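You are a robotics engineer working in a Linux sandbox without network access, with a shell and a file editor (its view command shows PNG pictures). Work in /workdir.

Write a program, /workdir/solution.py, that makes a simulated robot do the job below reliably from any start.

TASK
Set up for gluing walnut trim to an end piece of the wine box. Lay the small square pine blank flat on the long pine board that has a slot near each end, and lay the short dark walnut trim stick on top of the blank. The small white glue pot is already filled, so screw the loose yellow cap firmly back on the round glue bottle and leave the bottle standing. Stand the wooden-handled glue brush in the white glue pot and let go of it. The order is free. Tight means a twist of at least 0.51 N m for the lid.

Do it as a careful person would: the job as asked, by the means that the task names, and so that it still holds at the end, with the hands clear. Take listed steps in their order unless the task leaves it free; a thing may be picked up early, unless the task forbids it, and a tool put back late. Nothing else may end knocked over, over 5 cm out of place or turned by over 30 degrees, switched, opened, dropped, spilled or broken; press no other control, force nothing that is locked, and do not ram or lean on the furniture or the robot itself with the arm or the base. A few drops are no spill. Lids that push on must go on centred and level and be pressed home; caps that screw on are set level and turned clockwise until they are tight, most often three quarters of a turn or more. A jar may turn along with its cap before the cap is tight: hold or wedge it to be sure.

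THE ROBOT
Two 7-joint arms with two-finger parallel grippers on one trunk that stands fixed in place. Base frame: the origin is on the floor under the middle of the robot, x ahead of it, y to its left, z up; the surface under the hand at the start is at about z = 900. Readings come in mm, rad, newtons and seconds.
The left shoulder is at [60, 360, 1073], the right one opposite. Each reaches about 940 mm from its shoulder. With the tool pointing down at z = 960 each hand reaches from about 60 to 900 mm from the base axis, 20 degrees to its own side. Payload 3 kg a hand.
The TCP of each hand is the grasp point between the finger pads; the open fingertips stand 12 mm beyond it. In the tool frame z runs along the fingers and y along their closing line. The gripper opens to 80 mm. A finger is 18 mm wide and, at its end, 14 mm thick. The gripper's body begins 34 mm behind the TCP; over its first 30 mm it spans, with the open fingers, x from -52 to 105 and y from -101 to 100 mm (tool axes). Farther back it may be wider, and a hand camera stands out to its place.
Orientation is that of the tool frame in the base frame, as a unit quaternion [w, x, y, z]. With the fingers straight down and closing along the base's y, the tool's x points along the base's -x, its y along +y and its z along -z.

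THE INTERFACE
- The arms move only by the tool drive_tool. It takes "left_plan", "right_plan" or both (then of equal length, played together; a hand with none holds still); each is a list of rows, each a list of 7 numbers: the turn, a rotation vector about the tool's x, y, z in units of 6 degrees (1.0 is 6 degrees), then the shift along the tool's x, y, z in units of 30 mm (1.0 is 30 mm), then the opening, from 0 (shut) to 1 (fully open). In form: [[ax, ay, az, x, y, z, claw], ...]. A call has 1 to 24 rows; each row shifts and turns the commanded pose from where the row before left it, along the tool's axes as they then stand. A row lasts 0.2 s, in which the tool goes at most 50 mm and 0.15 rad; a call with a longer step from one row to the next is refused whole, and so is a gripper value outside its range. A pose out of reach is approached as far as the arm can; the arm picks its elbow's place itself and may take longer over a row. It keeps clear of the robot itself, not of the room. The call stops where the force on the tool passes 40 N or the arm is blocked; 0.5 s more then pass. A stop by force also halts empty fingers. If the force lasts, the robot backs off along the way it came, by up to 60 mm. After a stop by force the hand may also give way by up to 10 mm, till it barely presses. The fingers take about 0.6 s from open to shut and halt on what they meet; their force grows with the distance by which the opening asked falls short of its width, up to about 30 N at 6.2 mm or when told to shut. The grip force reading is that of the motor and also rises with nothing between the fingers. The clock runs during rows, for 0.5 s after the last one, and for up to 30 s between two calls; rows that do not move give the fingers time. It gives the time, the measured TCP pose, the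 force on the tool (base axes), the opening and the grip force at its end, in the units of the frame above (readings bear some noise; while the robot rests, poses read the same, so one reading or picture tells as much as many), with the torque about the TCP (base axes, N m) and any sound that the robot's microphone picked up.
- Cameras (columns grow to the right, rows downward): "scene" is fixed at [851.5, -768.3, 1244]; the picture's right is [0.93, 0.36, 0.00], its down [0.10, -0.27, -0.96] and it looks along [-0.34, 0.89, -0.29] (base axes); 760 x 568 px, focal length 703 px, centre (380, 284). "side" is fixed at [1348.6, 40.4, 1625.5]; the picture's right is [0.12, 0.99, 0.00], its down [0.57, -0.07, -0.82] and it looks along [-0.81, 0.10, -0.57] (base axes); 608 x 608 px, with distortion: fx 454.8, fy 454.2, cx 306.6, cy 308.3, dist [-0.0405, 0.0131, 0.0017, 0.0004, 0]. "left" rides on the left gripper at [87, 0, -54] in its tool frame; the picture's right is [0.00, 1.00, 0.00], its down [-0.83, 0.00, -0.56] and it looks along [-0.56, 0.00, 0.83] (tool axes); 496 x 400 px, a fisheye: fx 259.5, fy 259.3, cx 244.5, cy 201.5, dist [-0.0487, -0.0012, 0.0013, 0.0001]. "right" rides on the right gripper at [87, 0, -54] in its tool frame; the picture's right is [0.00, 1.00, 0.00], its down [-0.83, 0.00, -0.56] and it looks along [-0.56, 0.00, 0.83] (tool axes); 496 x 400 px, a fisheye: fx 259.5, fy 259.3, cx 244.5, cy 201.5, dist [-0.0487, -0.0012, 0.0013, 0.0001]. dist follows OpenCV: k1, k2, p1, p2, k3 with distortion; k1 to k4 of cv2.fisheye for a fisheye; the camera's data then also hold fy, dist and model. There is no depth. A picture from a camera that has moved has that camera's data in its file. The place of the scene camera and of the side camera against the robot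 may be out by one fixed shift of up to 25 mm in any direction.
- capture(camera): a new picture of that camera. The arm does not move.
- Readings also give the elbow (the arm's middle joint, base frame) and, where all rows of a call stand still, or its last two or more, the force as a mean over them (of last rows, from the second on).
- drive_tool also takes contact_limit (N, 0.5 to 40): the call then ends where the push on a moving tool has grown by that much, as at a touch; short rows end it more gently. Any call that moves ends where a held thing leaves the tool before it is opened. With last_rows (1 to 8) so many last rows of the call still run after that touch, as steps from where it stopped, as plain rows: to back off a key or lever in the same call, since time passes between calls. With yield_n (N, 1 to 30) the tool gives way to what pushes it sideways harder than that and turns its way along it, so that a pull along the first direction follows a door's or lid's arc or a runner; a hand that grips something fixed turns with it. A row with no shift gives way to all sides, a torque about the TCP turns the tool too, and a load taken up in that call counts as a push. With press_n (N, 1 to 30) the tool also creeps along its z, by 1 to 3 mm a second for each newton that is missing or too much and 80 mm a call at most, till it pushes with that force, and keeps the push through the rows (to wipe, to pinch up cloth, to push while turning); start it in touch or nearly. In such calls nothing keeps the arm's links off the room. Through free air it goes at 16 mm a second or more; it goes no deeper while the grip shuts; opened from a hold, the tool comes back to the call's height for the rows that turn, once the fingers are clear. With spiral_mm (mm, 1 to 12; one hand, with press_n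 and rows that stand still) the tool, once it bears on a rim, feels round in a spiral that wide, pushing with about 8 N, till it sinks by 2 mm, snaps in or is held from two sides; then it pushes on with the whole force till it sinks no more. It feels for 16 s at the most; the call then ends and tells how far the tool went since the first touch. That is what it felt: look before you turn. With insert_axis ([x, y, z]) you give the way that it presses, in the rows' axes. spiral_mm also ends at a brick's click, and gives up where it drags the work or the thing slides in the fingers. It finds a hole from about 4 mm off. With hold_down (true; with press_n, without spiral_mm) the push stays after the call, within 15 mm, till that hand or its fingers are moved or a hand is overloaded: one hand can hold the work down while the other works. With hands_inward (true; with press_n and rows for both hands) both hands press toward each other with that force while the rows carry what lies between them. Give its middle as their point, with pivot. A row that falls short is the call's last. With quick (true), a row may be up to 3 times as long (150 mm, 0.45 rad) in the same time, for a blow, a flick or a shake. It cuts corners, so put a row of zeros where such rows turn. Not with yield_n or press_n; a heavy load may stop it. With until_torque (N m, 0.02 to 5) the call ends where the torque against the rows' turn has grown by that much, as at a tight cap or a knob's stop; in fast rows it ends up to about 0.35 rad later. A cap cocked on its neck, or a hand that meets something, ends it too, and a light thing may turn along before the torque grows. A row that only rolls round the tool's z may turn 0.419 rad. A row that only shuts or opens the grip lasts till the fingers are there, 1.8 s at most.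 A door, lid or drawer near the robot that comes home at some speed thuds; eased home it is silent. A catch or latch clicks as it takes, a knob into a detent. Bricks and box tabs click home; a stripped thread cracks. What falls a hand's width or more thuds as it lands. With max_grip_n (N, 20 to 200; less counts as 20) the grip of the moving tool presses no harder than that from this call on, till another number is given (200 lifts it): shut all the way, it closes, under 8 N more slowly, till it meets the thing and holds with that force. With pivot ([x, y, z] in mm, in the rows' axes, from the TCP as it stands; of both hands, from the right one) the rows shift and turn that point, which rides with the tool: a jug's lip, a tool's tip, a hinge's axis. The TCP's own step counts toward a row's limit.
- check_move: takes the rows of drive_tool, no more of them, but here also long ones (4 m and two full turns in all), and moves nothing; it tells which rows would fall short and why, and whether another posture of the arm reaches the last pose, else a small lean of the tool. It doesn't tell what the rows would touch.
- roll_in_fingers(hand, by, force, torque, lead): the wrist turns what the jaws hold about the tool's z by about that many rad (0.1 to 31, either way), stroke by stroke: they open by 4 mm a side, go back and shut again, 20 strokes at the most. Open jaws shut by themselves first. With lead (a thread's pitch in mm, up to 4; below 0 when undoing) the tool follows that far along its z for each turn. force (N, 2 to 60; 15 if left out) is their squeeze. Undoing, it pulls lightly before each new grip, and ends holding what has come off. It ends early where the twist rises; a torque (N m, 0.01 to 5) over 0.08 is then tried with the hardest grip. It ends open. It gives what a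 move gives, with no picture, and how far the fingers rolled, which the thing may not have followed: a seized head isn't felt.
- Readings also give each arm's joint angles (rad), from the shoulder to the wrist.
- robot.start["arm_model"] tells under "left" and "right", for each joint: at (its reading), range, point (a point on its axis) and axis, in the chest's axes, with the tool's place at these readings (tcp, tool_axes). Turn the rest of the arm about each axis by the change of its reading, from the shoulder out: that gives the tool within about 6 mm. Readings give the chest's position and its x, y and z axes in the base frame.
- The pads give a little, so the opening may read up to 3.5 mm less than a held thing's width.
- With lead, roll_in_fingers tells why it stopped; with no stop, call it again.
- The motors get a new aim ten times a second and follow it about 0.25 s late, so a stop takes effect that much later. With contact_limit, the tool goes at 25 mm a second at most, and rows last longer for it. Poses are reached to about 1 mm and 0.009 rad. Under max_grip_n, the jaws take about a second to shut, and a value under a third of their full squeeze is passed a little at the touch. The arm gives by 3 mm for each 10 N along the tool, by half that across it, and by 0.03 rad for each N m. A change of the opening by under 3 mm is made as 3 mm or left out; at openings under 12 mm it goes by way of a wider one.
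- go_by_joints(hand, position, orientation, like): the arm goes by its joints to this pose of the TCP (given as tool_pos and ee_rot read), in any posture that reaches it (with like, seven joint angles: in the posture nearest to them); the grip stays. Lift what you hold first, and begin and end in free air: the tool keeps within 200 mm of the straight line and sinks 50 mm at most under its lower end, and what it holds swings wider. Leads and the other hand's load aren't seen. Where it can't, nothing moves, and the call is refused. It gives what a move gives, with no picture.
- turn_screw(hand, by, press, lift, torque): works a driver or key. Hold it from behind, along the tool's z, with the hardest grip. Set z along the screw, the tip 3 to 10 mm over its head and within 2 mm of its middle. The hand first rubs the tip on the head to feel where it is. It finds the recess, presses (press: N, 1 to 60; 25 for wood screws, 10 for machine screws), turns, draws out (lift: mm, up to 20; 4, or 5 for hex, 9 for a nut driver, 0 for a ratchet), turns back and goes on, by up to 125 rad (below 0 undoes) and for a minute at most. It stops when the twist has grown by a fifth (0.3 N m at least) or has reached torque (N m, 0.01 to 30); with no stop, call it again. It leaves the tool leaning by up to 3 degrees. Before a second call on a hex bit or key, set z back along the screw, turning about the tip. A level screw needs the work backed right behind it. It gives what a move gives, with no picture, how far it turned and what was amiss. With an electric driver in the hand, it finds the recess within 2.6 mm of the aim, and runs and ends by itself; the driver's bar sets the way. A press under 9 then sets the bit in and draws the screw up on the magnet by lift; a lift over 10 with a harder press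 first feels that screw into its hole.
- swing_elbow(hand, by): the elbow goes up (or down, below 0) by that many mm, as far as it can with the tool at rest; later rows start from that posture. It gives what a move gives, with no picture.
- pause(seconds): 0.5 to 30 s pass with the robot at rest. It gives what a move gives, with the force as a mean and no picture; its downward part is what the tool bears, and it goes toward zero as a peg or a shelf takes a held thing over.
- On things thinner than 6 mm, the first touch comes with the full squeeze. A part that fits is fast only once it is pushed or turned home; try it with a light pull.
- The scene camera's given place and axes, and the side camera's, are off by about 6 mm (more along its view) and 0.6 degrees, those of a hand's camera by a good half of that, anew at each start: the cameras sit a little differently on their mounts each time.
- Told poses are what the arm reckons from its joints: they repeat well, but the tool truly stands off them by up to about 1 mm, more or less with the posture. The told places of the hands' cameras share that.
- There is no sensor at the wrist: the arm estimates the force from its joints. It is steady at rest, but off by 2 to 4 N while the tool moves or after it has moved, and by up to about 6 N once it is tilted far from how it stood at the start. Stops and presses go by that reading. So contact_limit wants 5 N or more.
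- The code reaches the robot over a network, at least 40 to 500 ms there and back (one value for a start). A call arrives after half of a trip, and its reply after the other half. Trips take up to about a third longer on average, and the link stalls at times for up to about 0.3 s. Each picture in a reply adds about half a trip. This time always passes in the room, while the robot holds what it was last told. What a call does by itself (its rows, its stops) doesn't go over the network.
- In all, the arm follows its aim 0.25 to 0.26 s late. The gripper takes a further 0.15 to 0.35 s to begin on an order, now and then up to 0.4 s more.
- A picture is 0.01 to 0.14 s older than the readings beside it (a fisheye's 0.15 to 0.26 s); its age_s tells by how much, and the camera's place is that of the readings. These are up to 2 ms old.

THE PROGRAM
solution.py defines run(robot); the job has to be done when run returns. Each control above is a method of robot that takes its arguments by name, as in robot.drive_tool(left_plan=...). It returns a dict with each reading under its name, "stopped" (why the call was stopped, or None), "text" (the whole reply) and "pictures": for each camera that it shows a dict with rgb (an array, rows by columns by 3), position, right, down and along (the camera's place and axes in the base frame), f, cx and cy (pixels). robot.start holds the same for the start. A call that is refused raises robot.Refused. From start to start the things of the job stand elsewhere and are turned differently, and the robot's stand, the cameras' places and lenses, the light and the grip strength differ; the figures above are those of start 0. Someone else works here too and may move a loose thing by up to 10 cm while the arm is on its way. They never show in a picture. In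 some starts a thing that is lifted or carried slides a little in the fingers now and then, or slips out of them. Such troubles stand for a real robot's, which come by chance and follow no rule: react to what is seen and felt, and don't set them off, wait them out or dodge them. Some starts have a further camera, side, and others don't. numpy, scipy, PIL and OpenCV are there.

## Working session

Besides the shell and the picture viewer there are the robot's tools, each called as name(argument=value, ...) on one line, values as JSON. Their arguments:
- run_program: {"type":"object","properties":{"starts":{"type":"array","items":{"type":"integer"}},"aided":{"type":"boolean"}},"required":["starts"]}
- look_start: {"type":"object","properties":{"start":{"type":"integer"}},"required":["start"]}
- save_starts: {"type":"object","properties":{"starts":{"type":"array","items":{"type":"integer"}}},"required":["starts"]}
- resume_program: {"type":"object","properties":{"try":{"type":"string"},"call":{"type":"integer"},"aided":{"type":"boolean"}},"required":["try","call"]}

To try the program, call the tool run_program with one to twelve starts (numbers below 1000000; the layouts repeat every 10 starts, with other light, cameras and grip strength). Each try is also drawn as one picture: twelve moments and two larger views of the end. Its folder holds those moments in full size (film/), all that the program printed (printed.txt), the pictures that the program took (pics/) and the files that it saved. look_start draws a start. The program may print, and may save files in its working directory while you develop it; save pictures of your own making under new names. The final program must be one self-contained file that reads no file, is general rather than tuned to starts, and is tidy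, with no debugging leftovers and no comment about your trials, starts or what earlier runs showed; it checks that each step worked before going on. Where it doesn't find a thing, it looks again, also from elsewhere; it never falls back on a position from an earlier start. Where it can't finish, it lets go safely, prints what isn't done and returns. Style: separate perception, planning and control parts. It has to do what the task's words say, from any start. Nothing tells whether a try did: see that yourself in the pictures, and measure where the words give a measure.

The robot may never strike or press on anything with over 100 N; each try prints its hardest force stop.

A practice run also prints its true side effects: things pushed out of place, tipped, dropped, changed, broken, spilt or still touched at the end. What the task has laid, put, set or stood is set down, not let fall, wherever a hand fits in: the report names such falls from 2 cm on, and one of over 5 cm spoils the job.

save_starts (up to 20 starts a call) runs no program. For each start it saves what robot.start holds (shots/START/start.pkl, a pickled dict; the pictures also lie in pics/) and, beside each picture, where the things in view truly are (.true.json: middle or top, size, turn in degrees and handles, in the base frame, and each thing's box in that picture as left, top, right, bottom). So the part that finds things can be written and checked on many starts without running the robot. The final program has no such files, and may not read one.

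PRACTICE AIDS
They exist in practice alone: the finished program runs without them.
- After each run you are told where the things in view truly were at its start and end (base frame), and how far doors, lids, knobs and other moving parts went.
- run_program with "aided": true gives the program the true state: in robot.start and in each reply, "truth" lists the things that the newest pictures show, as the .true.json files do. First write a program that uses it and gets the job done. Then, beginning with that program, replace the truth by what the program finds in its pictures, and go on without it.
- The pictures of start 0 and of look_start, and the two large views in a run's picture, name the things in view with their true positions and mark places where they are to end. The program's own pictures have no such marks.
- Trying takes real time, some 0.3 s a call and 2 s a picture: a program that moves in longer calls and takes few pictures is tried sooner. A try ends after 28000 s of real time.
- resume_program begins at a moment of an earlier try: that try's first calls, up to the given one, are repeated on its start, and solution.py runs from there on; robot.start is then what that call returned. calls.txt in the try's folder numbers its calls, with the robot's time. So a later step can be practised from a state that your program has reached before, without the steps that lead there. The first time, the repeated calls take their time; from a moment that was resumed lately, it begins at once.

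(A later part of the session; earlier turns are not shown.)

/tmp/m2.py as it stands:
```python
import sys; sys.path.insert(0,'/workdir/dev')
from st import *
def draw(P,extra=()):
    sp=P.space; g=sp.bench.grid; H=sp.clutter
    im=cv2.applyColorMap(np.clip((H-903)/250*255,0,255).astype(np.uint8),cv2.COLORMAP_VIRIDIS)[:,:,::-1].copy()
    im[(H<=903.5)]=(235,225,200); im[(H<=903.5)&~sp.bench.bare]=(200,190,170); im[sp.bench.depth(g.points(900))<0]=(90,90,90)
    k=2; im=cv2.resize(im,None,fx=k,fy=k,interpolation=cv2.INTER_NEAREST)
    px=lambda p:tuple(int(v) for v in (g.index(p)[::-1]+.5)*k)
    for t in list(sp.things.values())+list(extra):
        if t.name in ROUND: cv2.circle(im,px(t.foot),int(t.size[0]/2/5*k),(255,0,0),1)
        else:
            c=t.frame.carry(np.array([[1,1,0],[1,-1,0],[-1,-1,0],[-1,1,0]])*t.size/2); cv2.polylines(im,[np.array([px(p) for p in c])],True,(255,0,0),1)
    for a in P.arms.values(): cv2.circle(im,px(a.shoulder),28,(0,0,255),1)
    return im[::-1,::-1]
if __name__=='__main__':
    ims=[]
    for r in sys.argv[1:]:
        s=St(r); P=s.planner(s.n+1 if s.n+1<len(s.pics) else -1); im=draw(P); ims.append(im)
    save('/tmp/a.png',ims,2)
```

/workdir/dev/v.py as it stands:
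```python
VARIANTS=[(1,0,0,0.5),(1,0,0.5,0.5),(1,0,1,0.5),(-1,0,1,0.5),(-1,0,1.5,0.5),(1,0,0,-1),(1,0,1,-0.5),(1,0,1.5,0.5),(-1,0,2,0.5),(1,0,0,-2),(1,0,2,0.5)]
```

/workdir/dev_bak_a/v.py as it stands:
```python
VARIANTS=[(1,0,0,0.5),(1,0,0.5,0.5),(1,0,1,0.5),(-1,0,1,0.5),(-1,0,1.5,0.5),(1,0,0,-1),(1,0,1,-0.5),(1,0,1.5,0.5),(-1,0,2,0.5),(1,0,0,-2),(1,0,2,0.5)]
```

```bash
cd /workdir/dev; cat p9_job.py dbg.py
```

```text
# ---------------------------------------------------------------- the job: its steps

ATTEMPTS = 4
TIGHT, FIRM = 0.51, 0.68


@dataclass(frozen=True)
class Step:
    """A part of the job: the things that it needs, how to do it, whether it is done and whether it may begin."""
    what: str
    names: tuple
    do: Callable
    done: Callable
    ready: Callable = lambda: True


class Job(Watcher):
    def __init__(self, robot):
        super().__init__(robot)
        self.bottle_home = None
        self.twist = 0.0

    def take(self, name, plans):
        """Grips a thing from above."""
        plan = self.approach(plans, name)
        self.rig.jaws(plan.hand, plan.stops["grip"].opening)
        self.go(plan, "above", pace=STEADY, within=1.5)
        self.watch(plan.hand, roughly=name)
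        self.go(plan, "grip", pace=SLOW, within=0.8)
        self.grip(plan.hand, name, WIDTHS[self.things[name].name])
        return plan

    def transfer(self, name, plans):
        """Picks a thing up and sets it down."""
        plan = self.take(name, plans)
        self.go(plan, "lift", "via", "over", pace=CAREFUL)
        self.watch(plan.hand, load=plan.stops["over"].load)
        plan = self.renewed(plan, "over")
        self.rig.move(plan.hand, plan["set"].raised(12), STEADY)
        self.go(plan, "set", pace=3, within=1.5)
        self.release(plan.hand, plan.stops["away"].opening)
        frame = plan["set"] @ plan["grip"].inverse() @ self.things[name].frame
        self.things[name] = replace(self.things[name], foot=frame.p, yaw=bearing(frame.R[:, 0]))
        self.go(plan, "away", pace=STEADY)
        self.withdraw(plan.hand)

    def make_room(self, find_plan, names):
        """Unless there is a plan already, moves one of the named things so that there is."""
        if find_plan():
            return
        for name in (name for name in names if name in self.things and self.things[name].name in WIDTHS):
            swings = (0, 60, -60, 120, -120) if name == "brush" else (0,)
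            for place, swing in itertools.product(self.ways.spare_places(name), swings):
                place = replace(place, yaw=place.yaw + swing)
                turns = (0, 40, -40, 80, -80) if name in ROUND else (0,)
                moves = self.ways.moves(name, [(partial(replace, place, yaw=place.yaw + by), abs(by) / 100) for by in turns])
                with self.space.supposing(**{name: place}):
                    helps = find_plan()
                if helps and self.best(moves):
                    if name == "bottle":
                        self.bottle_home = self.bottle_home or self.things[name]
                    return self.transfer(name, self.feasible(moves))
        raise Trouble("there is no room to work")

    def holdings(self, cappings):
        """The ways to hold the bottle that leave the other hand one of the `cappings`, the best pair first."""
        holders = [hand for hand in HANDS if self.best(cappings(other(hand)))]
        found = []
        for hold in itertools.islice(self.feasible(self.ways.bottle_holdings(holders)), 24):
            links, hand = np.split(self.planner.body(hold.hand, hold.postures["grip"]), [-len(HAND_HULL)])
            with self.space.supposing(holder=Balls(hand)):
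                capping = self.best(cappings(other(hold.hand)), bodies={hold.hand: links})
            if capping:
                found.append(replace(hold, cost=hold.cost + capping.cost))
            if len(found) == 8 or found and found[-1].cost < hold.cost + 1:
                break
        return sorted(found, key=lambda hold: hold.cost)

    def hold_bottle(self, cappings):
        """Holds the bottle with one hand and tells which hand is free."""
        hold = self.approach(self.holdings(cappings), "bottle")
        self.go(hold, "front", pace=STEADY, within=2)
        self.go(hold, "grip", pace=SLOW, within=1.2)
        self.grip(hold.hand, "bottle", SIZES["bottle"][0])
        self.things["holder"] = Balls(self.body(hold.hand)[-len(HAND_HULL):])
        return other(hold.hand)

    def cap_bottle(self):
        def can_turn():
            with self.space.supposing(cap=None):
                return self.holdings(self.ways.regrips)

        self.make_room(can_turn, ("bottle",))
        if "cap" in self.things:
            self.make_room(lambda: self.holdings(self.ways.cappings), ("cap",))
            plan = self.seat_cap(self.hold_bottle(self.ways.cappings))
        else:
            plan = self.approach(self.feasible(self.ways.regrips(self.hold_bottle(self.ways.regrips))), "bottle")
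            self.go(plan, "over", pace=STEADY, within=1.0)
        self.twist = self.screw(plan)
        self.let_go()
        self.check_bottle()

    def seat_cap(self, hand):
        """Fetches the cap and sets it level on the neck."""
        plan = self.take("cap", self.feasible(self.ways.cappings(hand)))
        self.go(plan, "lift", "near", pace=CAREFUL)
        self.watch(hand, "bottle", load=plan.stops["near"].load)
        plan = self.renewed(plan, "near")
        self.go(plan, "over", pace=STEADY, within=0.6)
        self.rig.move(hand, plan["seat"].raised(15), SLOW, 0.6)
        for spiral in ({}, {"spiral_mm": 5}, {"spiral_mm": 8}):
            self.rig.press(hand, 8, 8, **spiral)
            if self.rig.pose(hand).p[2] < plan["seat"].p[2] + 7:
                del self.held[hand], self.things["cap"]
                self.things["bottle"] = replace(self.things["bottle"], name="capped bottle")
                return plan
        raise Trouble("the cap does not go over the neck")

    def screw(self, plan):
        """Turns the seated cap clockwise, stroke by stroke, until it is tight; gives the twist reached."""
        hand, twists = plan.hand, [0.0]
        start = Pose(at_height(self.rig.pose(hand).p, plan["seat"].p[2] - 1), plan["seat"].R)
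        for _ in range(7):
            self.rig.jaws(hand, 52)
            self.rig.move(hand, start, STEADY, 1.2)
            if self.rig.jaws(hand, 0) < WIDTHS["cap"] - 4:
                raise Trouble("the cap is not on the neck")
            pose = self.rig.pose(hand)
            if self.rig.drive(hand, pose.line_to(pose.swung(UP, 15 - STROKE), 1, 4), press_n=8, until_torque=0.45):
                twists.append(self.rig.tighten(hand, FIRM))
            if max(twists) >= FIRM or len(twists) > 3:
                break
        self.rig.jaws(hand, 60)
        return max(twists)

    def check_bottle(self):
        """Looks whether the bottle has its cap on, and finds the cap if not."""
        bottle = self.things["bottle"]
        try:
            self.inspect("bottle")
        except Trouble:
            if "cap" in self.things:
                raise
            with self.space.supposing(bottle=replace(bottle, name="bottle"), cap=Thing("cap", bottle.foot)):
                self.inspect("bottle", "cap")
                found = self.things
            self.things.update(found)
            self.twist = 0.0

    def return_bottle(self):
        home = self.bottle_home
        places = [(partial(replace, self.things["bottle"], foot=home.foot, yaw=home.yaw + by), abs(by) / 20) for by in (0, -15, 15)]
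        self.transfer("bottle", self.feasible(self.ways.moves("bottle", places)))
        self.inspect("bottle")
        if np.linalg.norm(self.things["bottle"].foot - home.foot) < 25:
            self.bottle_home = None

    def drag(self, goal):
        plan = self.approach(self.feasible(self.ways.blank_drags(goal)), "blank")
        self.rig.jaws(plan.hand, plan.stops["touch"].opening)
        self.go(plan, "above", pace=STEADY, within=1.5)
        self.rig.move(plan.hand, plan["touch"].raised(5), SLOW, 1.5)
        self.rig.press(plan.hand, 7)
        pose = self.rig.pose(plan.hand)
        via, end = (Pose(at_height(plan[name].p, pose.p[2]), plan[name].R) for name in ("via", "end"))
        if self.rig.drive(plan.hand, pose.line_to(via, 9, 3) + via.line_to(end, 9, 3) + [end] * 2, press_n=7):
            raise Trouble("the blank does not slide")
        self.things["blank"] = goal
        self.rig.move(plan.hand, self.rig.pose(plan.hand).raised(25), SLOW, 12)
        self.rig.jaws(plan.hand, 80)
        self.go(plan, "away")
        self.watch(plan.hand, "blank")
        self.withdraw(plan.hand)

    def edge_place(self):
        """The place at the bench's edge that the blank is best dragged to, to be laid from there."""
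        found = []
        for taking in itertools.islice(self.feasible(self.ways.edge_takings()), 60):
            hand, place, side, roll = taking.draft.args
            with self.space.supposing(blank=place):
                laying = self.best(self.ways.blank_layings([hand], [side], [roll]))
            dragging = laying and self.best(self.ways.blank_drags(place))
            if dragging:
                found.append((taking.cost + laying.cost + dragging.cost, place))
            if len(found) == 8:
                break
        return min(found, key=lambda entry: entry[0])[1] if found else None

    def lay_blank(self):
        if self.things["blank"].foot[2] < BENCH + 2:
            self.lift_blank()
        blank, board = self.things["blank"], self.things["board"]
        centred = Thing("blank", board.top, blank.yaw + wrap(board.yaw - blank.yaw, 90))
        if blank.foot[2] > BENCH + 2 and not self.lies_on("blank", "board", 12, 7) and self.best(self.ways.blank_drags(centred)):
            self.drag(centred)
            self.inspect("board", "blank")

    def lift_blank(self):
        """The blank is too wide for the jaws, so it is slid over the bench's edge and taken by its faces."""
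        if not self.best(self.ways.blank_layings()):
            self.make_room(self.edge_place, ("trim", "cap", "brush", "bottle"))
            self.drag(self.edge_place())
        plan = self.approach(self.feasible(self.ways.blank_layings()), "blank", measure=False)
        self.rig.jaws(plan.hand, plan.stops["grip"].opening)
        self.go(plan, "front", pace=STEADY, within=1.5)
        self.go(plan, "grip", pace=4, within=1.0)
        self.grip(plan.hand, "blank", WIDTHS["blank"])
        self.go(plan, "lift", "tipping", "tipped", pace=STEADY)
        self.go(plan, "via", "over", pace=CAREFUL)
        self.watch(plan.hand, load=plan.stops["over"].load)
        plan = self.renewed(plan, "over")
        self.rig.move(plan.hand, plan["set"].raised(10), STEADY)
        self.go(plan, "set", pace=3, within=1.5)
        self.release(plan.hand, 45)
        self.rig.jaws(plan.hand, 80)
        self.things["blank"] = replace(self.things["blank"], foot=self.things["board"].top, yaw=self.things["board"].yaw)
        self.go(plan, "steep", pace=8, within=1.5)
        self.go(plan, "low", "out", pace=3, within=1.5)
        self.go(plan, "away", pace=STEADY)
        self.withdraw(plan.hand)
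        self.inspect("board", "blank")

    def lay_trim(self):
        self.make_room(lambda: self.best(self.ways.trim_layings()), ("trim", "bottle"))
        self.transfer("trim", self.feasible(self.ways.trim_layings()))
        self.inspect("blank", "trim")

    def stand_brush(self):
        self.make_room(lambda: self.best(self.ways.brush_standings()), ("brush", "bottle"))
        plan = self.take("brush", self.feasible(self.ways.brush_standings()))
        hand, axis = plan.hand, plan["grip"].R.T @ heading(self.things["brush"].yaw)
        dip = -np.degrees(np.arcsin((self.rig.pose(hand).R @ axis)[2]))
        self.go(plan, "lift", "turning", "turned", pace=CAREFUL)
        self.watch(hand, load=plan.stops["turned"].load)
        plan = self.renewed(plan, "turned")
        self.go(plan, "tipped", "near", pace=CAREFUL)
        self.go(plan, "over", pace=STEADY, within=1.0)
        upright = plan["set"].swung(np.cross(UP, -plan["set"].R[:, 2]), dip)
        rim = SIZES["pot"][2] - POT_FLOOR
        floor = self.rig.touch_down(hand, upright, [rim + 4, rim - 3], np.arange(4.5, -5, -1.0))
        if floor is None or floor > 3:
            raise Trouble("the brush does not come down on the pot's floor")
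        self.rig.move(hand, upright.raised(floor + 1.2), SLOW, 0.6)
        self.rig.ease_open(hand)
        self.release(hand, plan.stops["away"].opening)
        self.things["brush"] = Thing("upright brush", self.things["pot"].foot + UP * POT_FLOOR)
        self.go(plan, "away", pace=8)
        self.withdraw(plan.hand)
        self.check_brush()

    def check_brush(self):
        pot = self.things["pot"]
        if sum(handle_shows(view, pot) for view in self.views_round(pot.top)) < 2:
            self.things["brush"] = Thing("brush", pot.foot)
            self.inspect("brush", "pot")

    def let_go(self):
        """Puts back what is still carried, the way it came, and takes the hands clear, the upper one first."""
        for hand in sorted(HANDS, key=lambda hand: ("holder" in self.things and self.held.get(hand) == "bottle")):
            name = self.held.get(hand)
            if name and self.rig.jaws(hand, 0, 4) < 4:
                self.things[name] = replace(self.things[name], foot=at_height(self.rig.pose(hand).p, BENCH))
            elif name:
                while self.trails[hand]:
                    self.rig.move(hand, self.trails[hand].pop(), STEADY, 2.5)
            if self.rig.claws[hand] == 0:
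                self.release(hand, self.openings[hand])
            if not self.held:
                self.things.pop("holder", None)
            self.withdraw(hand)
            if self.held:
                self.rest(hand)

    def lies_on(self, name, base, along, across):
        offset = self.things[base].frame.local(self.things[name].foot) - UP * SIZES[base][2]
        return bool((np.abs(offset) < [along, across, 2]).all())

    def steps(self):
        blank_laid = partial(self.lies_on, "blank", "board", 30, 16)
        return [Step("screwing the cap tight", ("bottle", "cap"), self.cap_bottle, lambda: self.twist >= TIGHT),
                Step("putting the bottle back", ("bottle",), self.return_bottle, lambda: self.bottle_home is None),
                Step("laying the blank on the board", ("board", "blank"), self.lay_blank, blank_laid),
                Step("laying the trim on the blank", ("board", "blank", "trim"), self.lay_trim,
                     partial(self.lies_on, "trim", "blank", 15, 15), blank_laid),
                Step("standing the brush in the pot", ("pot", "brush"), self.stand_brush,
                     lambda: self.things["brush"].name == "upright brush")]

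    def is_done(self, step):
        return not self.missing.intersection(step.names) and step.done()

    def check(self, names):
        """Looks again at the named things."""
        if "bottle" in names:
            self.check_bottle()
        if "brush" in names and self.things["brush"].name == "upright brush":
            self.check_brush()
        due = [name for name in names if name in self.things and name != "bottle" and self.things[name].name in OUTLINES]
        while due:
            together = [name for name in due if np.linalg.norm(self.things[name].foot - self.things[due[0]].foot) < 100]
            self.inspect(*together)
            due = [name for name in due if name not in together]

    def attempt(self, step):
        """Tries a step until it is done, clearing up and looking again after any trouble."""
        troubled = False
        for _ in range(ATTEMPTS):
            try:
                if troubled:
                    self.let_go()
                    self.check(step.names)
                troubled = False
                if step.done() or not step.ready():
                    return
                step.do()
            except Trouble as trouble:
                print(f"While {step.what}: {trouble}.")
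                troubled = True
        self.let_go()

    def work(self):
        self.survey()
        for _ in range(2):
            for step in self.steps():
                if not self.missing.intersection(step.names):
                    self.attempt(step)
            self.check([name for name in THINGS if name not in self.missing])
            if all(map(self.is_done, self.steps())):
                return


def run(robot):
    job = Job(robot)
    try:
        job.work()
    except Trouble as trouble:
        print(f"Stopped: {trouble}.")
        job.let_go()
    for step in job.steps():
        if not job.is_done(step):
            print(f"Not done: {step.what}.")
import pickle as _pk, time as _tm, traceback as _tb
_NAMES=dict(blank='square pine blank',board='slotted pine board',trim='short walnut trim',bottle='round glue bottle',cap='lid',brush='glue brush',pot='glue pot')
_run=run
GUARD=2600
def run(robot):
    np.set_printoptions(precision=1,suppress=True,linewidth=170)
    log=open('log.txt','w'); truth={}; inh={}; pics=[]; S={}; t0=_tm.time()
    def L(*a): print(f"{S['job'].rig.readings['t']:6.1f}" if 'job' in S else '',*a,file=log,flush=True)
    def wrapm(cls,name,before=None,after=None):
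        f=getattr(cls,name)
        def g(self,*a,**k):
            if before: before(self,*a,**k)
            try: r=f(self,*a,**k)
            except Trouble as e:
                if not getattr(e,'told',0): e.told=1; L('!! TROUBLE in',name,e,'pic',len(pics)-1,'call',S['n'])
                raise
            if after: after(self,r,*a,**k)
            return r
        setattr(cls,name,g)
    def called(rig,r,c,**a):
        S['n']=S.get('n',0)+1
        for x in r.get('truth') or []:
            for k,v in _NAMES.items():
                if x['name']==v and 'centre' in x:
                    o=truth.get(k); j=S.get('job'); h=next((h for h,n in j.held.items() if n==k),None) if j else None
                    if h and k!='bottle' or h and 'holder' not in j.things:
                        P=rig.pose(h); rel=P.local(np.array(x['centre'],float)); 
                        ax=np.degrees(np.arccos(np.clip(P.R[2]@inh[k][1],-1,1)))-x['tilt'] if k in inh else 0
                        if k not in inh: inh[k]=[rel,P.R[2].copy(),0]
                        elif np.linalg.norm(rel-inh[k][0])>2.2 or abs(ax-inh[k][2])>1.5: L('   INHAND',k,'moved',rel-inh[k][0],'tilt off %.1f'%ax,x['centre'],x['yaw'],x['tilt']); inh[k][0]=rel; inh[k][2]=ax
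                    else:
                        was=inh.pop(k,None)
                        if o and (was or np.linalg.norm(np.subtract(o['centre'],x['centre']))>2.5 or abs(o['tilt']-x['tilt'])>1): L('   truth',k,x['centre'],x['yaw'],x['tilt'])
                    truth[k]=x
        if c=='capture':
            j=S['job']; pics.append((a['camera'],r['pictures'][a['camera']],rig.width(a['camera']),dict(truth),rig.readings['t'],{k:(t.name,t.foot,t.yaw) for k,t in j.things.items() if k in THINGS}))
        if r.get('stopped'): L('   stopped:',r['stopped'][:150])
        if 'hear' in r['text'] or 'sound' in r['text'].lower(): L('   text:',r['text'][-200:].replace('\n',' '))
    def guard(*a,**k):
        if _tm.time()-t0>GUARD: raise RuntimeError('time guard')
    wrapm(Rig,'call',before=guard,after=called); wrapm(Planner,'follow',before=guard)
    wrapm(Rig,'swing',after=lambda g,r,h,p,q:r or L('  swing refused',h,g.posture(h).round(2).tolist(),q.round(2).tolist(),g.pose(h).p,p.p,g.pose(other(h)).p))
    def st(rig,h): return f"p={rig.pose(h).p} w={rig.width(h)} F={rig.readings[h+'_ft_force']}"
    def err(j,k):
        t=j.things[k]; s=f"{k} {t.foot} {t.yaw:.0f} s{t.score:.2f}"
        if k in truth: s+=f" err {(t.foot-truth[k]['centre'])[:2]} {wrap(t.yaw-truth[k]['yaw'],180) if k not in ROUND else 0:.0f}"
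        return s
    def d(p): return 'NONE' if p is None else f"{p.hand} c{p.cost:.1f} "+getattr(getattr(p.draft,'func',None),'__name__','')+' '+' '.join(str((a.yaw,a.lean,a.opening,a.along)) if isinstance(a,Grip) else f'{a:.0f}' if isinstance(a,(int,float)) else '' for a in p.draft.args[1:])
    wrapm(Job,'__init__',after=lambda j,r,*a:S.update(job=j))
    def surveyed(j,r):
        S['survey']=len(pics); L('survey',len(pics),'views, real',round(_tm.time()-t0),'call',S['n'],j.space.bench.front.p,[m.p for m in j.rig.mounts.values()])
        for k in j.things: L('  ',err(j,k))
    wrapm(Job,'survey',after=surveyed)
    for n in ('cap_bottle','check','return_bottle','lay_blank','lay_trim','stand_brush','let_go','transfer','drag','inspect','sweep','check_brush','seat_cap','screw'):
        if hasattr(Job,n): wrapm(Job,n,before=lambda j,*a,n=n,**k:L('==',n,[x for x in a if isinstance(x,str)],'call',S['n'],'pic',len(pics),'real',round(_tm.time()-t0)))
    wrapm(Job,'inspect',after=lambda j,r,*a,**k:[L('  ',err(j,n)) for n in a])
    wrapm(Job,'begin',after=lambda j,r,*a,**k:(r is None or len(r.stops)>2) and L('  begin',d(r)))
    wrapm(Job,'onward',after=lambda j,r,p,a:r is None and L('  onward fails',a,d(p),j.rig.posture(p.hand).round(2),p.postures[a].round(2)))
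    wrapm(Job,'travel',after=lambda j,r,h,g:r or L('  no route',h))
    def watched(j,r,h,exactly=None,*a,**k):
        if exactly: L('  watch pic',len(pics)-1,err(j,exactly))
        for n,(_,foot,_) in pics[-1][5].items():
            if np.linalg.norm(j.things[n].foot-foot)>6: L('  NOTED pic',len(pics)-1,err(j,n))
    wrapm(Job,'watch',after=watched)
    wrapm(Job,'go',after=lambda j,r,p,*n,**k:len(p.stops)>3 and L('  at',n[-1],st(j.rig,p.hand)))
    wrapm(Job,'grip',after=lambda j,r,h,n,w:L('  grip',n,j.rig.width(h),j.rig.readings[h+'_grasp_force']))
    wrapm(Rig,'press',after=lambda g,r,h,*a,**k:L('  press',k,st(g,h)))
    wrapm(Rig,'touch_down',after=lambda g,r,h,p,*a:L('  touch',r and round(r,1),'gap',np.array(g.pose(h).gap(p)).round(2).tolist()))
    wrapm(Rig,'ease_open',before=lambda g,h:L('  ease',st(g,h),truth.get('brush')),after=lambda g,r,h:L('  eased',truth.get('brush')))
    wrapm(Rig,'twist',after=lambda g,r,h,*a:L('  twist %.2f'%r,'yaw %.0f'%bearing(g.pose(h).R[:,0]),st(g,h)))
    try: _run(robot)
    except Exception: L(_tb.format_exc()); print(_tb.format_exc()[-700:])
    j=S['job']; b=j.space.bench
    L('end real',round(_tm.time()-t0),'twist',j.twist)
    _pk.dump(dict(start={k:v for k,v in robot.start.items() if k!='pictures'},pics=pics,n=S.get('survey'),mounts={h:(m.p,m.R) for h,m in j.rig.mounts.items()},
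        bench=b and (b.front.p,b.front.R,b.grid.origin,b.grid.cell,b.grid.shape,b.bare,b.heights)),open('state.pkl','wb'))
```

```bash
cd /workdir; ls runs | tail -15; for s in 41 52; do echo == $s; ls runs/024_start$s; cat runs/024_start$s/printed.txt | tail -5; tail -5 runs/024_start$s/calls.txt; cat runs/024_start$s/log.txt; done; cat dev/st.py dev/fj.py dev/lib.py dev/why.py; free -m
```

```text
023_start36
023_start37
023_start38
023_start39
024_start40
024_start41
024_start42
024_start43
024_start44
024_start45
024_start46
024_start47
024_start48
024_start49
024_start52
== 41
calls.txt
film
film.png
log.txt
pics
printed.txt
solution.py
126 220.0 s capture
127 221.6 s go_by_joints
128 223.9 s go_by_joints
129 225.1 s pause
130 225.3 s capture
== 52
calls.txt
film
film.png
log.txt
pics
printed.txt
solution.py
137 260.2 s go_by_joints
138 262.0 s drive_tool
139 263.3 s pause
140 263.6 s capture
141 265.6 s drive_tool
 265.6   begin NONE
 265.6   begin NONE
from lib import *
import pickle
class St:
    """state of a dbg run: views, truth, bench"""
    def __init__(s,run):
        S=s.S=pickle.load(open(f'/workdir/runs/{run}/state.pkl','rb'))
        s.mounts={h:Pose(*m) for h,m in S['mounts'].items()}; s.n=S['n']; s.pics=S['pics']; s.start=S['start']
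        b=S['bench']; s.bench=Bench(Pose(b[0],b[1]),Grid(b[2],b[3],b[4]),b[5],b[6])
    def view(s,i): p=s.pics[i]; return View(p[0],p[1],p[2],s.mounts)
    def known(s,i): return {k:Thing(*v) for k,v in s.pics[i][5].items()}
    def truth(s,i,k,name=None):
        t=s.pics[i][3][k]; c=np.array(t['centre'],float); name=name or k
        return Thing(name,c-UP*SIZES[k][2]/2,t['yaw'])
    def planner(s,i):
        chest=Pose(np.array(s.start["chest position"],float),np.array(s.start["chest axes"],float).T)
        P=Planner({h:Arm(s.start['arm_model'][h],chest) for h in HANDS}); P.space=Space(s.bench,s.known(i)); return P
def crop(v,p,r=70,k=4,cue=None):
    u=v.project(np.array([p]))[0]; im=v.rgb if cue is None else np.dstack([np.clip(v.cues[cue]*255,0,255)]*3)
    return cv2.resize(cv2.getRectSubPix(np.ascontiguousarray(im,np.float32),(2*r,2*r),tuple(map(float,u))),None,fx=k,fy=k,interpolation=cv2.INTER_CUBIC)
def edge_scores(views,t):
    return np.array([np.nanmean(np.clip(p[:,0]-p[:,1],-.5,1)) if np.isfinite(p).any() else np.nan for p in profiles(views,t,np.array([-2.2,2.2]))]).round(2).tolist()
"""offline Job on a saved layout (no robot)"""
from data import *
from st import St
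class Fake:
    Refused=RuntimeError
    def __init__(s,start): s.start=start
def job_of(start,bench,things):
    J=Job(Fake(start)); J.planner.space=Space(bench,things); J.missing=set()
    for h in HANDS: J.rig.readings[h+'_joint angles']=J.rests[h]
    def transfer(name,plans):
        p=next(plans); fr=p["set"]@p["grip"].inverse()@J.things[name].frame
        J.things[name]=replace(J.things[name],foot=fr.p,yaw=bearing(fr.R[:,0])); print('   moved',name,fr.p,d(p),flush=True)
    J.transfer=transfer
    return J
def layout(i):
    st,pics,n=pickle.load(open(RUNS[i],'rb')); T=truths(pics[-1][3]); f=f'/tmp/bench{i}.pkl'
    b=pickle.load(open(f,'rb')) if os.path.exists(f) else bench_of(i,load(i)[1])
    return job_of(st,b,T)
def from_run(run,i=None):
    s=St(run); i=s.n if i is None else i; K=s.known(min(i,len(s.pics)-1))
    for k in THINGS:
        if k not in K and i==s.n: K[k]=s.truth(i-1,k)
    return job_of(s.start,s.bench,K)
def d(p): return 'NONE' if p is None else f"{p.hand} c{p.cost:.1f} "+' '.join(str((a.yaw,a.lean,a.opening,a.along)) if isinstance(a,Grip) else f'{a:.0f}' if isinstance(a,(int,float)) else '' for a in p.draft.args[1:])
import os,glob,pickle,time,sys
_d=os.path.dirname(os.path.abspath(__file__))
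for _f in sorted(glob.glob(_d+'/p[0-9]*.py')): exec(compile(open(_f).read(),_f,'exec'))
np.set_printoptions(precision=1,suppress=True,linewidth=170)
def save(name,ims,n=3,k=1):
    ims=[np.clip(i,0,255).astype(np.uint8) for i in ims]; ims=[np.dstack([i]*3) if i.ndim==2 else i[:,:,::-1] for i in ims]
    H=max(i.shape[0] for i in ims); W=max(i.shape[1] for i in ims)
    ims=[cv2.copyMakeBorder(np.ascontiguousarray(i),0,H-i.shape[0]+3,0,W-i.shape[1]+3,0) for i in ims]
    while len(ims)%n: ims.append(ims[0]*0)
    im=np.vstack([np.hstack(ims[i:i+n]) for i in range(0,len(ims),n)])
    cv2.imwrite(name,cv2.resize(im,None,fx=k,fy=k,interpolation=cv2.INTER_AREA if k<1 else cv2.INTER_LINEAR))
from fj import *
from collections import Counter
def blame(P,pts,rad,touch=()):
    g={'clutter':(P.space.to_clutter(pts)-rad).min(),'bench':(P.space.to_bench(pts)-rad).min()}
    g|={n:(t.distance(pts)-rad).min() for n,t in P.space.things.items() if n not in touch}
    return g
def why(J,plans,bodies=None,limit=500,detours=False,each=False):
    P=J.planner; C=Counter(); rng=np.random.default_rng(0); plans=list(plans)
    bodies={h:P.body(h,J.rests[h]) for h in HANDS}|(bodies or {})
    if detours: plans+=[Plan(p.hand,partial(p.draft,*a)) for p in plans for a,_ in p.detours]
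    if len(plans)>limit: plans=[plans[k] for k in rng.choice(len(plans),limit,replace=False)]
    for plan in plans:
        stops=plan.draft(); arm=P.arms[plan.hand]
        if not stops: C['nodraft']+=1; continue
        far=[n for n,s in stops.items() if np.linalg.norm(s.pose.backed(207).p-arm.shoulder)>=810]
        if far: C[plan.hand[0]+' far '+far[0]]+=1; continue
        legs=[];prev=None;bad=None
        for n,s in stops.items():
            leg=prev.line_to(s.pose,30,12) if prev else [s.pose]; prev=s.pose; legs+=[(n,x) for x in leg]
            hb=hand_balls(s.opening); g=blame(P,placed(hb,*stacked(leg)),hb[:,3],s.touching)
            if len(s.load): g|={'L'+k:v for k,v in blame(P,placed(s.load,*stacked(leg)),0,s.touching).items() if k!='bench'}
            k=min(g,key=g.get)
            if g[k]<0: bad=f'{plan.hand[0]} {n} hits {k}'; break
        if not bad:
          q=arm.postures(legs[0][1]); oth=bodies[other(plan.hand)]
          if not len(q): bad=plan.hand[0]+' no IK first'
          else:
           for j,(n,x) in enumerate(legs):
            now,e=arm.solve(np.tile(x.p,(len(q),1)),np.tile(x.R,(len(q),1,1)),q,3)
            ok=(e<3)&(arm.slack(now)>0.15)
            if not ok.any():
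                b=e.argmin(); sl=np.minimum(now[b]-arm.low,arm.high-now[b]); bad=f'{plan.hand[0]} {n} IK '+(f'q{sl.argmin()+1}' if sl.min()<0.15 else 'reach'); break
            now=now[ok]; r=P.arm_room(plan.hand,now,oth)
            if r.max()<0:
                c=arm.link_centres(*arm.frames(now[r.argmax()][None]))[0]; m=arm.links>=3; g=blame(P,c[m],arm.balls[m,3]); k=min(g,key=g.get)
                bad=f'{plan.hand[0]} {n} arm {k if g[k]<12 else "self"}'; break
            q=now[r>0]
        C[bad or plan.hand[0]+' OK']+=1
        if each: print('     ',d(plan),bad)
    print('   ',dict(C.most_common(14)),'OK',C['l OK'],C['r OK'])
               total        used        free      shared  buff/cache   available
Mem:            3984         371        3564          13         275        3613
Swap:              0           0           0
```

```bash
cd /workdir; cat /tmp/f.py /tmp/v.py /tmp/o.py; cat runs/024_start48/log.txt | cut -c1-220 | sed -n 1,140p
```

```text
import sys; sys.path.insert(0,'/workdir/dev')
from fj import *
def test(J):
    W=J.ways
    def T(what,f):
        t=time.time()
        try: r=f()
        except Trouble as e: r='TROUBLE '+str(e)
        print(' ',what,r,'%.0fs'%(time.time()-t),flush=True)
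    def cap():
        def can_turn():
            with J.space.supposing(cap=None): return J.holdings(W.regrips)
        J.make_room(can_turn,("bottle",)); J.make_room(lambda: J.holdings(W.cappings),("cap",))
        h=J.holdings(W.cappings)[0]; links,hand=np.split(J.planner.body(h.hand,h.postures['grip']),[-6])
        with J.space.supposing(holder=Balls(hand)): c=J.best(W.cappings(other(h.hand)),{h.hand:links})
        return d(h)+' | '+d(c)
    home=J.things['bottle']; T('cap',cap); J.things.pop('cap'); J.things['bottle']=replace(home,name='capped bottle')
    def blank():
        s=''
        if not J.best(W.blank_layings()):
            J.make_room(J.edge_place,("trim","cap","brush","bottle")); p=J.edge_place(); s=f'{p.foot} '+d(J.best(W.blank_drags(p)))+' | '; J.things['blank']=p
        return s+d(J.best(W.blank_layings()))
    T('blank',blank); J.things['blank']=Thing('blank',J.things['board'].top,J.things['board'].yaw)
    def trim(): J.make_room(lambda: J.best(W.trim_layings()),("trim","bottle")); return d(J.best(W.trim_layings()))
    T('trim',trim); J.things['trim']=Thing('trim',J.things['blank'].top,J.things['board'].yaw)
    def brush(): J.make_room(lambda: J.best(W.brush_standings()),("brush","bottle")); return d(J.best(W.brush_standings()))
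    T('brush',brush)
if __name__=='__main__':
  for a in sys.argv[1:]:
    print('==',a); test(layout(int(a)) if len(a)==1 else from_run(a))
import sys; sys.path.insert(0,'/workdir/dev')
from st import *
ims=[]; C={}
for a in sys.argv[2:]:
    r,i=a.split(':'); r=r if '_' in r else f'023_start{r}'; s=C.setdefault(r,None) or St(r); C[r]=s; i=int(i); v=s.view(i); im=v.rgb.copy()
    im[v.clear==0]*=.75
    for k,t in s.known(i).items():
        if t.name in OUTLINES:
            for e in OUTLINES[t.name]:
                for u in v.project(t.frame.carry(e.points)):
                    if abs(u).max()<1000: cv2.circle(im,tuple(int(x) for x in u),1,(255,0,0),-1)
    cv2.putText(im,a,(5,390),0,.5,(0,255,0)); ims.append(im)
save('/tmp/a.png',ims,int(sys.argv[1]))
import sys; sys.path.insert(0,'/workdir/dev'); sys.path.insert(0,'/tmp')
from fj import *
from m2 import draw
ims=[]
for r in sys.argv[1:]:
    r=r if '_' in r else f'023_start{r}'
    s=St(r); J=from_run(r); g=s.bench.grid
    views=[s.view(i) for i in range(min(s.n,34))]
    G=Grid(g.origin,2.5,(g.shape[0]*2,g.shape[1]*2)); pts=G.points(900)
    tot=np.zeros(pts.shape); W=np.zeros(pts.shape[:2])
    for v in views:
        rgb,seen=v.sample(pts); rays=v.pose.p-pts; w=seen*(rays[...,2]*200/(rays**2).sum(-1))**12; tot+=rgb*w[...,None]; W+=w
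    a=(tot/(W[...,None]+1e-30)); b=draw(J.planner)[::-1,::-1].copy()
    for v in views: cv2.circle(b,tuple(int(x) for x in G.index(v.pose.p)[::-1]),3,(255,0,255),-1)
    c=np.mean([t.foot for t in J.things.values()],0); i,j=G.index(c).astype(int); sl=np.s_[max(i-190,0):i+190,max(j-280,0):j+230]
    ims+=[a[sl][::-1,::-1],b[sl][::-1,::-1]]
save('/tmp/a.png',ims,4 if len(ims)>4 else 2,1 if len(ims)>4 else 1.4)
 304.3 survey 30 views, real 439 call 161 [419.7   0.  900. ] [array([ 0.9,  1.3, -0.9]), array([-0.7, -0.6, -2.9])]
 304.3    board [ 759.1 -157.4  900. ] 100 s1.00 err [-0.9 -0.4] -0
 304.3    bottle [600.3 -62.5 900. ] 0 s1.00 err [-0.7 -0.5] 0
 304.3    pot [568.9 237.7 900. ] 0 s0.98 err [-1.1 -0.3] 0
 304.3    cap [633.1 110.2 900. ] 0 s1.00 err [-0.9  0.2] 0
 304.3    brush [493.7 113.6 900. ] 13 s0.95 err [-0.3  0.6] -0
 304.3    trim [ 600.2 -282.5  900. ] 120 s1.00 err [-0.8 -0.5] 0
 304.3    blank [ 471.1 -192.6  900. ] 100 s1.00 err [-0.9 -0.6] 0
 304.3 == cap_bottle [] call 161 pic 30 real 439
 340.4   begin right c2.3 holding 105 78
 343.6   at hover p=[ 616.6 -123.7 1089. ] w=79.9 F=[-0.3, -2.5, 0.7]
 344.9   watch pic 31 bottle [601.1 -62.2 900. ] 0 s0.98 err [ 0.1 -0.2] 0
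 348.4   at front p=[ 613.6 -109.   978. ] w=79.9 F=[-0.7, -1.5, 0.4]
 351.1   at grip p=[601.7 -64.5 978.1] w=79.9 F=[-0.4, -2.7, -0.4]
 352.9   grip bottle 57.1 39.3
 352.9 == seat_cap ['left'] call 172 pic 32 real 516
 358.5   begin left c0.8 capping (0, 0, 60, 0) 0
 362.9   at hover p=[677.7 109.2 992. ] w=79.9 F=[1.1, -1.1, 0.8]
 364.1   watch pic 33 cap [633.6 110.6 900. ] 0 s1.00 err [-0.4  0.6] 0
 367.6   at above p=[633.6 110.9 946.5] w=60.0 F=[3.0, -0.1, -0.2]
 373.9   at grip p=[633.6 110.7 916.7] w=60.0 F=[1.7, -0.6, 0.7]
 375.8   grip cap 38.9 39.2
 380.8   at near p=[ 651.3  -61.5 1123.3] w=38.2 F=[2.0, -1.6, 0.7]
 382.0   watch pic 35 bottle [600.4 -62.2 900. ] 0 s0.86 err [-0.6  0.8] 0
 388.1   at over p=[ 600.1  -62.1 1095.1] w=38.2 F=[1.9, -0.9, 1.4]
 392.4   press {} p=[ 601.   -62.4 1072. ] w=38.2 F=[1.5, 0.3, 5.7]
 392.4 == screw [] call 199 pic 36 real 552
 394.1    truth cap [601.0, -63.0, 1065.0] -105.0 0
 431.6    stopped: stopped in row 18 (left hand): the torque grew by the amount asked; the commanded pose is now the measured one
 441.4   twist -0.01 yaw 115 p=[ 601.3  -62.7 1069.8] w=38.9 F=[0.8, -3.7, -0.6]
 452.1   twist 0.47 yaw 114 p=[ 601.3  -62.6 1069.8] w=38.9 F=[1.3, -3.8, -1.1]
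 462.8   twist 0.53 yaw 112 p=[ 601.4  -62.6 1069.8] w=38.9 F=[1.3, -3.6, -1.0]
 473.6   twist 0.60 yaw 111 p=[ 601.5  -62.6 1069.7] w=38.9 F=[0.4, -3.3, -0.9]
 484.3   twist 0.60 yaw 109 p=[ 601.5  -62.6 1069.7] w=38.9 F=[1.1, -2.8, -1.3]
 491.2    stopped: stopped in row 3 (left hand): the torque grew by the amount asked; the commanded pose is now the measured one
 501.0   twist -0.23 yaw 178 p=[ 601.6  -62.4 1070.3] w=38.4 F=[2.6, -2.9, 1.6]
 511.7   twist 0.31 yaw 177 p=[ 601.8  -62.7 1070.3] w=38.4 F=[2.4, -2.5, 0.6]
 522.4   twist 0.81 yaw 176 p=[ 601.7  -62.5 1070.4] w=38.4 F=[2.4, -3.0, 0.4]
 523.7 == let_go [] call 291 pic 36 real 655
 542.9 == inspect ['bottle'] call 302 pic 36 real 667
 567.9    bottle [600.5 -63.4 900. ] 0 s1.00 err [-0.5 -0.4] 0
 567.9 == lay_blank [] call 318 pic 39 real 678
 567.9 == drag [] call 318 pic 39 real 717
 602.2   begin right c0.5 dragging  390
 606.3   at hover p=[ 478.1 -192.6 1030. ] w=79.7 F=[-0.9, -1.3, -0.3]
 607.5   watch pic 40 blank [ 471.5 -191.8  900. ] 100 s1.00 err [-0.5  0.2] 0
 612.0    truth blank [513.0, -154.0, 909.0] 90.0 0
 612.0   at above p=[ 478.1 -190.9  954.3] w=43.7 F=[-0.3, -0.7, 0.0]
 615.4   press {} p=[ 479.4 -190.6  930.1] w=43.7 F=[-3.1, -1.5, 7.2]
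 621.0    truth blank [489.0, 15.0, 909.0] 68.0 0
 626.4   at away p=[ 449.4    6.9 1030.6] w=79.7 F=[-0.9, -0.8, -1.1]
 627.6 !! TROUBLE in watch the blank is not where it was pic 41 call 335
 627.6 == let_go [] call 335 pic 42 real 742
 633.9 == check [] call 339 pic 42 real 745
 633.9 == inspect ['board'] call 339 pic 42 real 745
 652.5    board [ 759.5 -157.7  900. ] 100 s1.00 err [-0.5 -0.7] -0
 652.5 == inspect ['blank'] call 352 pic 45 real 755
 679.3    blank [487.9  14.6 900. ] 68 s1.00 err [-1.1 -0.4] -0
 679.3 == lay_blank [] call 368 pic 48 real 768
 679.3 == drag [] call 368 pic 48 real 792
 711.6   begin left c0.7 dragging  315
 715.8   at hover p=[ 494.6   12.3 1029.9] w=79.9 F=[2.3, -0.2, -0.2]
 717.0   watch pic 49 blank [487.9  15.3 900. ] 68 s1.00 err [-1.1  0.3] -0
 720.6   at above p=[495.2  14.1 954.8] w=43.9 F=[0.9, -0.3, 0.5]
 724.0   press {} p=[494.7  14.2 930.3] w=43.9 F=[-0.7, 0.1, 7.5]
 726.8    truth blank [449.0, -30.0, 909.0] 72.0 0
 731.1   at away p=[ 448.4  -38.5 1030.6] w=79.9 F=[2.3, 0.5, 0.8]
 732.3 !! TROUBLE in watch the blank is not where it was pic 50 call 387
 732.3 == let_go [] call 387 pic 51 real 816
 738.7 == check [] call 391 pic 51 real 818
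 738.7 == inspect ['board'] call 391 pic 51 real 818
 765.2    board [ 759.4 -157.8  900. ] 100 s1.00 err [-0.6 -0.8] -0
 765.2 == inspect ['blank'] call 407 pic 54 real 831
 794.7    blank [448.  -29.9 900. ] 72 s1.00 err [-1.   0.1] 0
 794.7 == lay_blank [] call 424 pic 57 real 846
 794.7 == drag [] call 424 pic 57 real 876
 826.5   begin right c0.2 dragging  135
 829.8   at hover p=[ 454.9  -30.3 1029.9] w=79.7 F=[-0.3, -0.8, -0.4]
 831.0   watch pic 58 blank [448.2 -30.  900. ] 72 s1.00 err [-0.8 -0. ] 0
 834.9   at above p=[454.4 -30.1 954.6] w=43.7 F=[0.2, -0.6, -1.3]
 838.3   press {} p=[455.6 -29.8 930.5] w=43.7 F=[-1.4, -1.2, 6.3]
 839.8    truth blank [444.0, -41.0, 909.0] 74.0 0
 844.6   at away p=[ 449.5  -42.7 1030. ] w=79.7 F=[0.1, -0.2, -3.0]
 845.8   watch pic 59 blank [442.9 -40.9 900. ] 74 s1.00 err [-1.1  0.1] 0
 856.1   begin right c2.6 laying 3 -1 3 14 -130
 859.8   at hover p=[ 333.7   -9.7 1019.6] w=79.7 F=[-1.5, -0.9, 1.6]
 865.3   at front p=[356.8 -15.9 909.3] w=47.8 F=[-1.4, -0.4, 0.9]
 868.4   at grip p=[401.2 -29.1 908.9] w=47.8 F=[-3.1, 0.0, 0.7]
 869.7   grip blank 17.5 38.8
 873.7   at tipped p=[ 433.6  -37.1 1004.8] w=17.5 F=[-0.1, 0.1, -1.1]
 880.6   at over p=[ 735.5 -161.1 1004. ] w=17.5 F=[0.6, -1.1, -2.1]
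 881.8   onward fails over right c2.6 laying 3 -1 3 14 -130 [-0.3  0.5  0.5  1.9 -1.4  0.2 -0.3] [-0.4  0.5  0.7  1.9 -1.5  0.2 -0.3]
 881.8 !! TROUBLE in lay_blank the way on is blocked pic 62 call 461
 881.8 == let_go [] call 461 pic 63 real 921
 888.3    INHAND blank moved [-0.9  0.3  7. ] tilt off 0.2 [579.0, -226.0, 969.0] 87.0 45
 899.4    truth blank [450.0, -43.0, 909.0] 74.0 0
 905.5 == check [] call 473 pic 63 real 935
 905.5 == inspect ['board'] call 473 pic 63 real 935
 923.2    board [ 759.5 -157.8  900. ] 100 s1.00 err [-0.5 -0.8] -0
 923.2 == inspect ['blank'] call 485 pic 66 real 945
 953.8    blank [449.4 -42.9 900. ] 74 s1.00 err [-0.6  0.1] 0
 953.8 == lay_blank [] call 503 pic 69 real 961
 953.8 == drag [] call 503 pic 69 real 989
 980.7   begin right c0.2 dragging  135
 984.1   at hover p=[ 455.9  -43.  1029.8] w=79.9 F=[-0.2, 0.4, -0.3]
 985.3   watch pic 70 blank [449.6 -42.9 900. ] 74 s1.00 err [-0.4  0.1] 0
 989.0   at above p=[456.9 -43.5 955.6] w=43.9 F=[0.0, -0.5, -0.3]
 992.6   press {} p=[457.3 -42.5 930.6] w=43.9 F=[-1.5, -3.4, 7.8]
 994.2    truth blank [444.0, -54.0, 909.0] 75.0 0
 998.6   at away p=[ 448.3  -55.1 1030.3] w=79.9 F=[-0.4, 0.2, -1.8]
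 999.8   watch pic 71 blank [443.1 -54.1 900. ] 75 s1.00 err [-0.9 -0.1] 0
1013.0   begin right c2.9 laying 3 -1 3 14 -130
1016.6   at hover p=[ 332.8  -25.  1019.4] w=79.9 F=[-2.0, -0.7, 2.4]
1022.0   at front p=[356.2 -30.8 908.1] w=48.0 F=[-2.1, 0.0, 1.5]
1026.1   at grip p=[400.4 -42.4 908.4] w=48.0 F=[-3.0, 0.1, 1.3]
1028.1   grip blank 17.5 38.9
1032.1   at tipped p=[ 433.9  -52.6 1005.1] w=17.5 F=[-0.9, 0.1, -1.2]
1034.6    INHAND blank moved [-13.5  -2.6  74.2] tilt off -131.8 [624.0, -208.0, 921.0] 76.0 177
1034.6    truth trim [610.0, -287.0, 905.0] 115.0 0
1034.6    stopped: stopped in row 10 (right hand): the held thing left the tool; the commanded pose is now the measured one
1034.6 !! TROUBLE in go the right hand was stopped: stopped in row 10 (right hand): the held thing left the tool; the commanded pose is now the measured one pic 73 call 540
1034.6 == let_go [] call 540 pic 74 real 1029
1036.2    INHAND blank moved [0.6 3.2 5. ] tilt off -127.8 [625.0, -209.0, 915.0] 75.0 173
1040.4    truth blank [625.0, -209.0, 915.0] 75.0 173
1045.4 == stand_brush [] call 547 pic 74 real 1033
1058.8   begin left c1.2 standing (0, 0, 36.0, -50) 240
1062.9   at hover p=[445.3 103.  988.3] w=79.9 F=[1.4, 0.8, 0.0]
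1064.2   watch pic 75 brush [495.6 113.9 900. ] 13 s1.00 err [1.6 0.9] -0
1067.6   at above p=[446.7 102.3 943.5] w=35.5 F=[0.4, -1.4, 1.2]
1072.0   at grip p=[446.7 102.6 913.7] w=35.5 F=[1.6, 0.1, 2.6]
1073.3   grip brush 13.2 38.4
1076.9    INHAND brush moved [-0.6 -0.3  2.2] tilt off -1.8 [517.0, 207.0, 955.0] -54.0 17
1079.6   at turned p=[ 597.1  228.6 1040.8] w=13.2 F=[-0.9, -0.2, -0.4]
1084.1   at near p=[ 530.3  170.1 1087.5] w=13.2 F=[-0.6, -1.1, -1.4]
1085.8   at over p=[ 564.9  230.5 1087.8] w=13.2 F=[0.5, -2.0, -4.6]
1110.1   touch -0.9 gap [0.91, 0.24]
1113.8   ease p=[ 564.1  230.4 1034.2] w=13.2 F=[-0.1, -1.1, -3.3] {'name': 'glue brush', 'centre': [569.0, 239.0, 985.0], 'size': [160.0, 19.0, 11.0], 'yaw': 67.0, 'tilt': 92, 'foot_top_z': [905.0, 1066.0]}
1118.8   eased {'name': 'glue brush', 'centre': [569.0, 239.0, 985.0], 'size': [160.0, 19.0, 11.0], 'yaw': 66.0, 'tilt': 93, 'foot_top_z': [904.0, 1065.0]}
1121.5    truth brush [569.0, 239.0, 985.0] 66.0 93
1123.8   at away p=[ 534.7  179.  1034.5] w=44.2 F=[-0.3, -0.1, -2.4]
```

```bash
cd /workdir; head -20 runs/024_start49/log.txt | cut -c1-200; python3 /tmp/o.py 024_start49
```

```text
 193.3 == sweep [] call 126 pic 23 real 226
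 305.9 == sweep [] call 193 pic 38 real 312
 392.0 survey 50 views, real 382 call 250 [471.4   8.2 900. ] [array([ 0.5,  1.8, -7.4]), array([ 2.2, -2.7,  7. ])]
 392.0    bottle [556.5  51.7 900. ] 0 s1.00 err [ 0.5 -0.3] 0
 392.0    pot [840.  -43.2 900. ] 0 s0.99 err [-1.  -0.2] 0
 392.0    cap [650.6 118.7 900. ] 0 s1.00 err [ 0.6 -0.3] 0
 392.0    brush [584.1 371.4 900. ] 330 s0.99 err [1.1 0.4] 0
 392.0    blank [ 562.1 -133.5  900. ] 49 s1.00 err [ 0.1 -0.5] 0
 392.0 == cap_bottle [] call 250 pic 50 real 382
 417.8   begin right c4.0 holding 0 78
 420.5   at hover p=[ 493.5   51.4 1089.4] w=80.0 F=[1.1, 2.5, 4.1]
 421.6   watch pic 51 bottle [556.9  51.5 900. ] 0 s1.00 err [ 0.9 -0.5] 0
 424.8   at front p=[509.6  51.8 977.6] w=80.0 F=[0.3, 2.5, 4.2]
 428.0   at grip p=[554.5  51.2 977.9] w=80.0 F=[1.2, 2.6, 3.9]
 429.9   grip bottle 57.0 32.1
 429.9 == seat_cap ['left'] call 262 pic 52 real 453
 434.7   begin left c3.4 capping (60, 0, 60, 0) 60
 438.6   at hover p=[673.4 156.1 992.1] w=80.0 F=[-0.3, 0.8, 1.3]
 439.7   watch pic 53 cap [650.7 119.7 900. ] 0 s1.00 err [0.7 0.7] 0
 442.5   at above p=[651.  119.5 947.1] w=60.0 F=[1.1, 1.1, 0.8]
```

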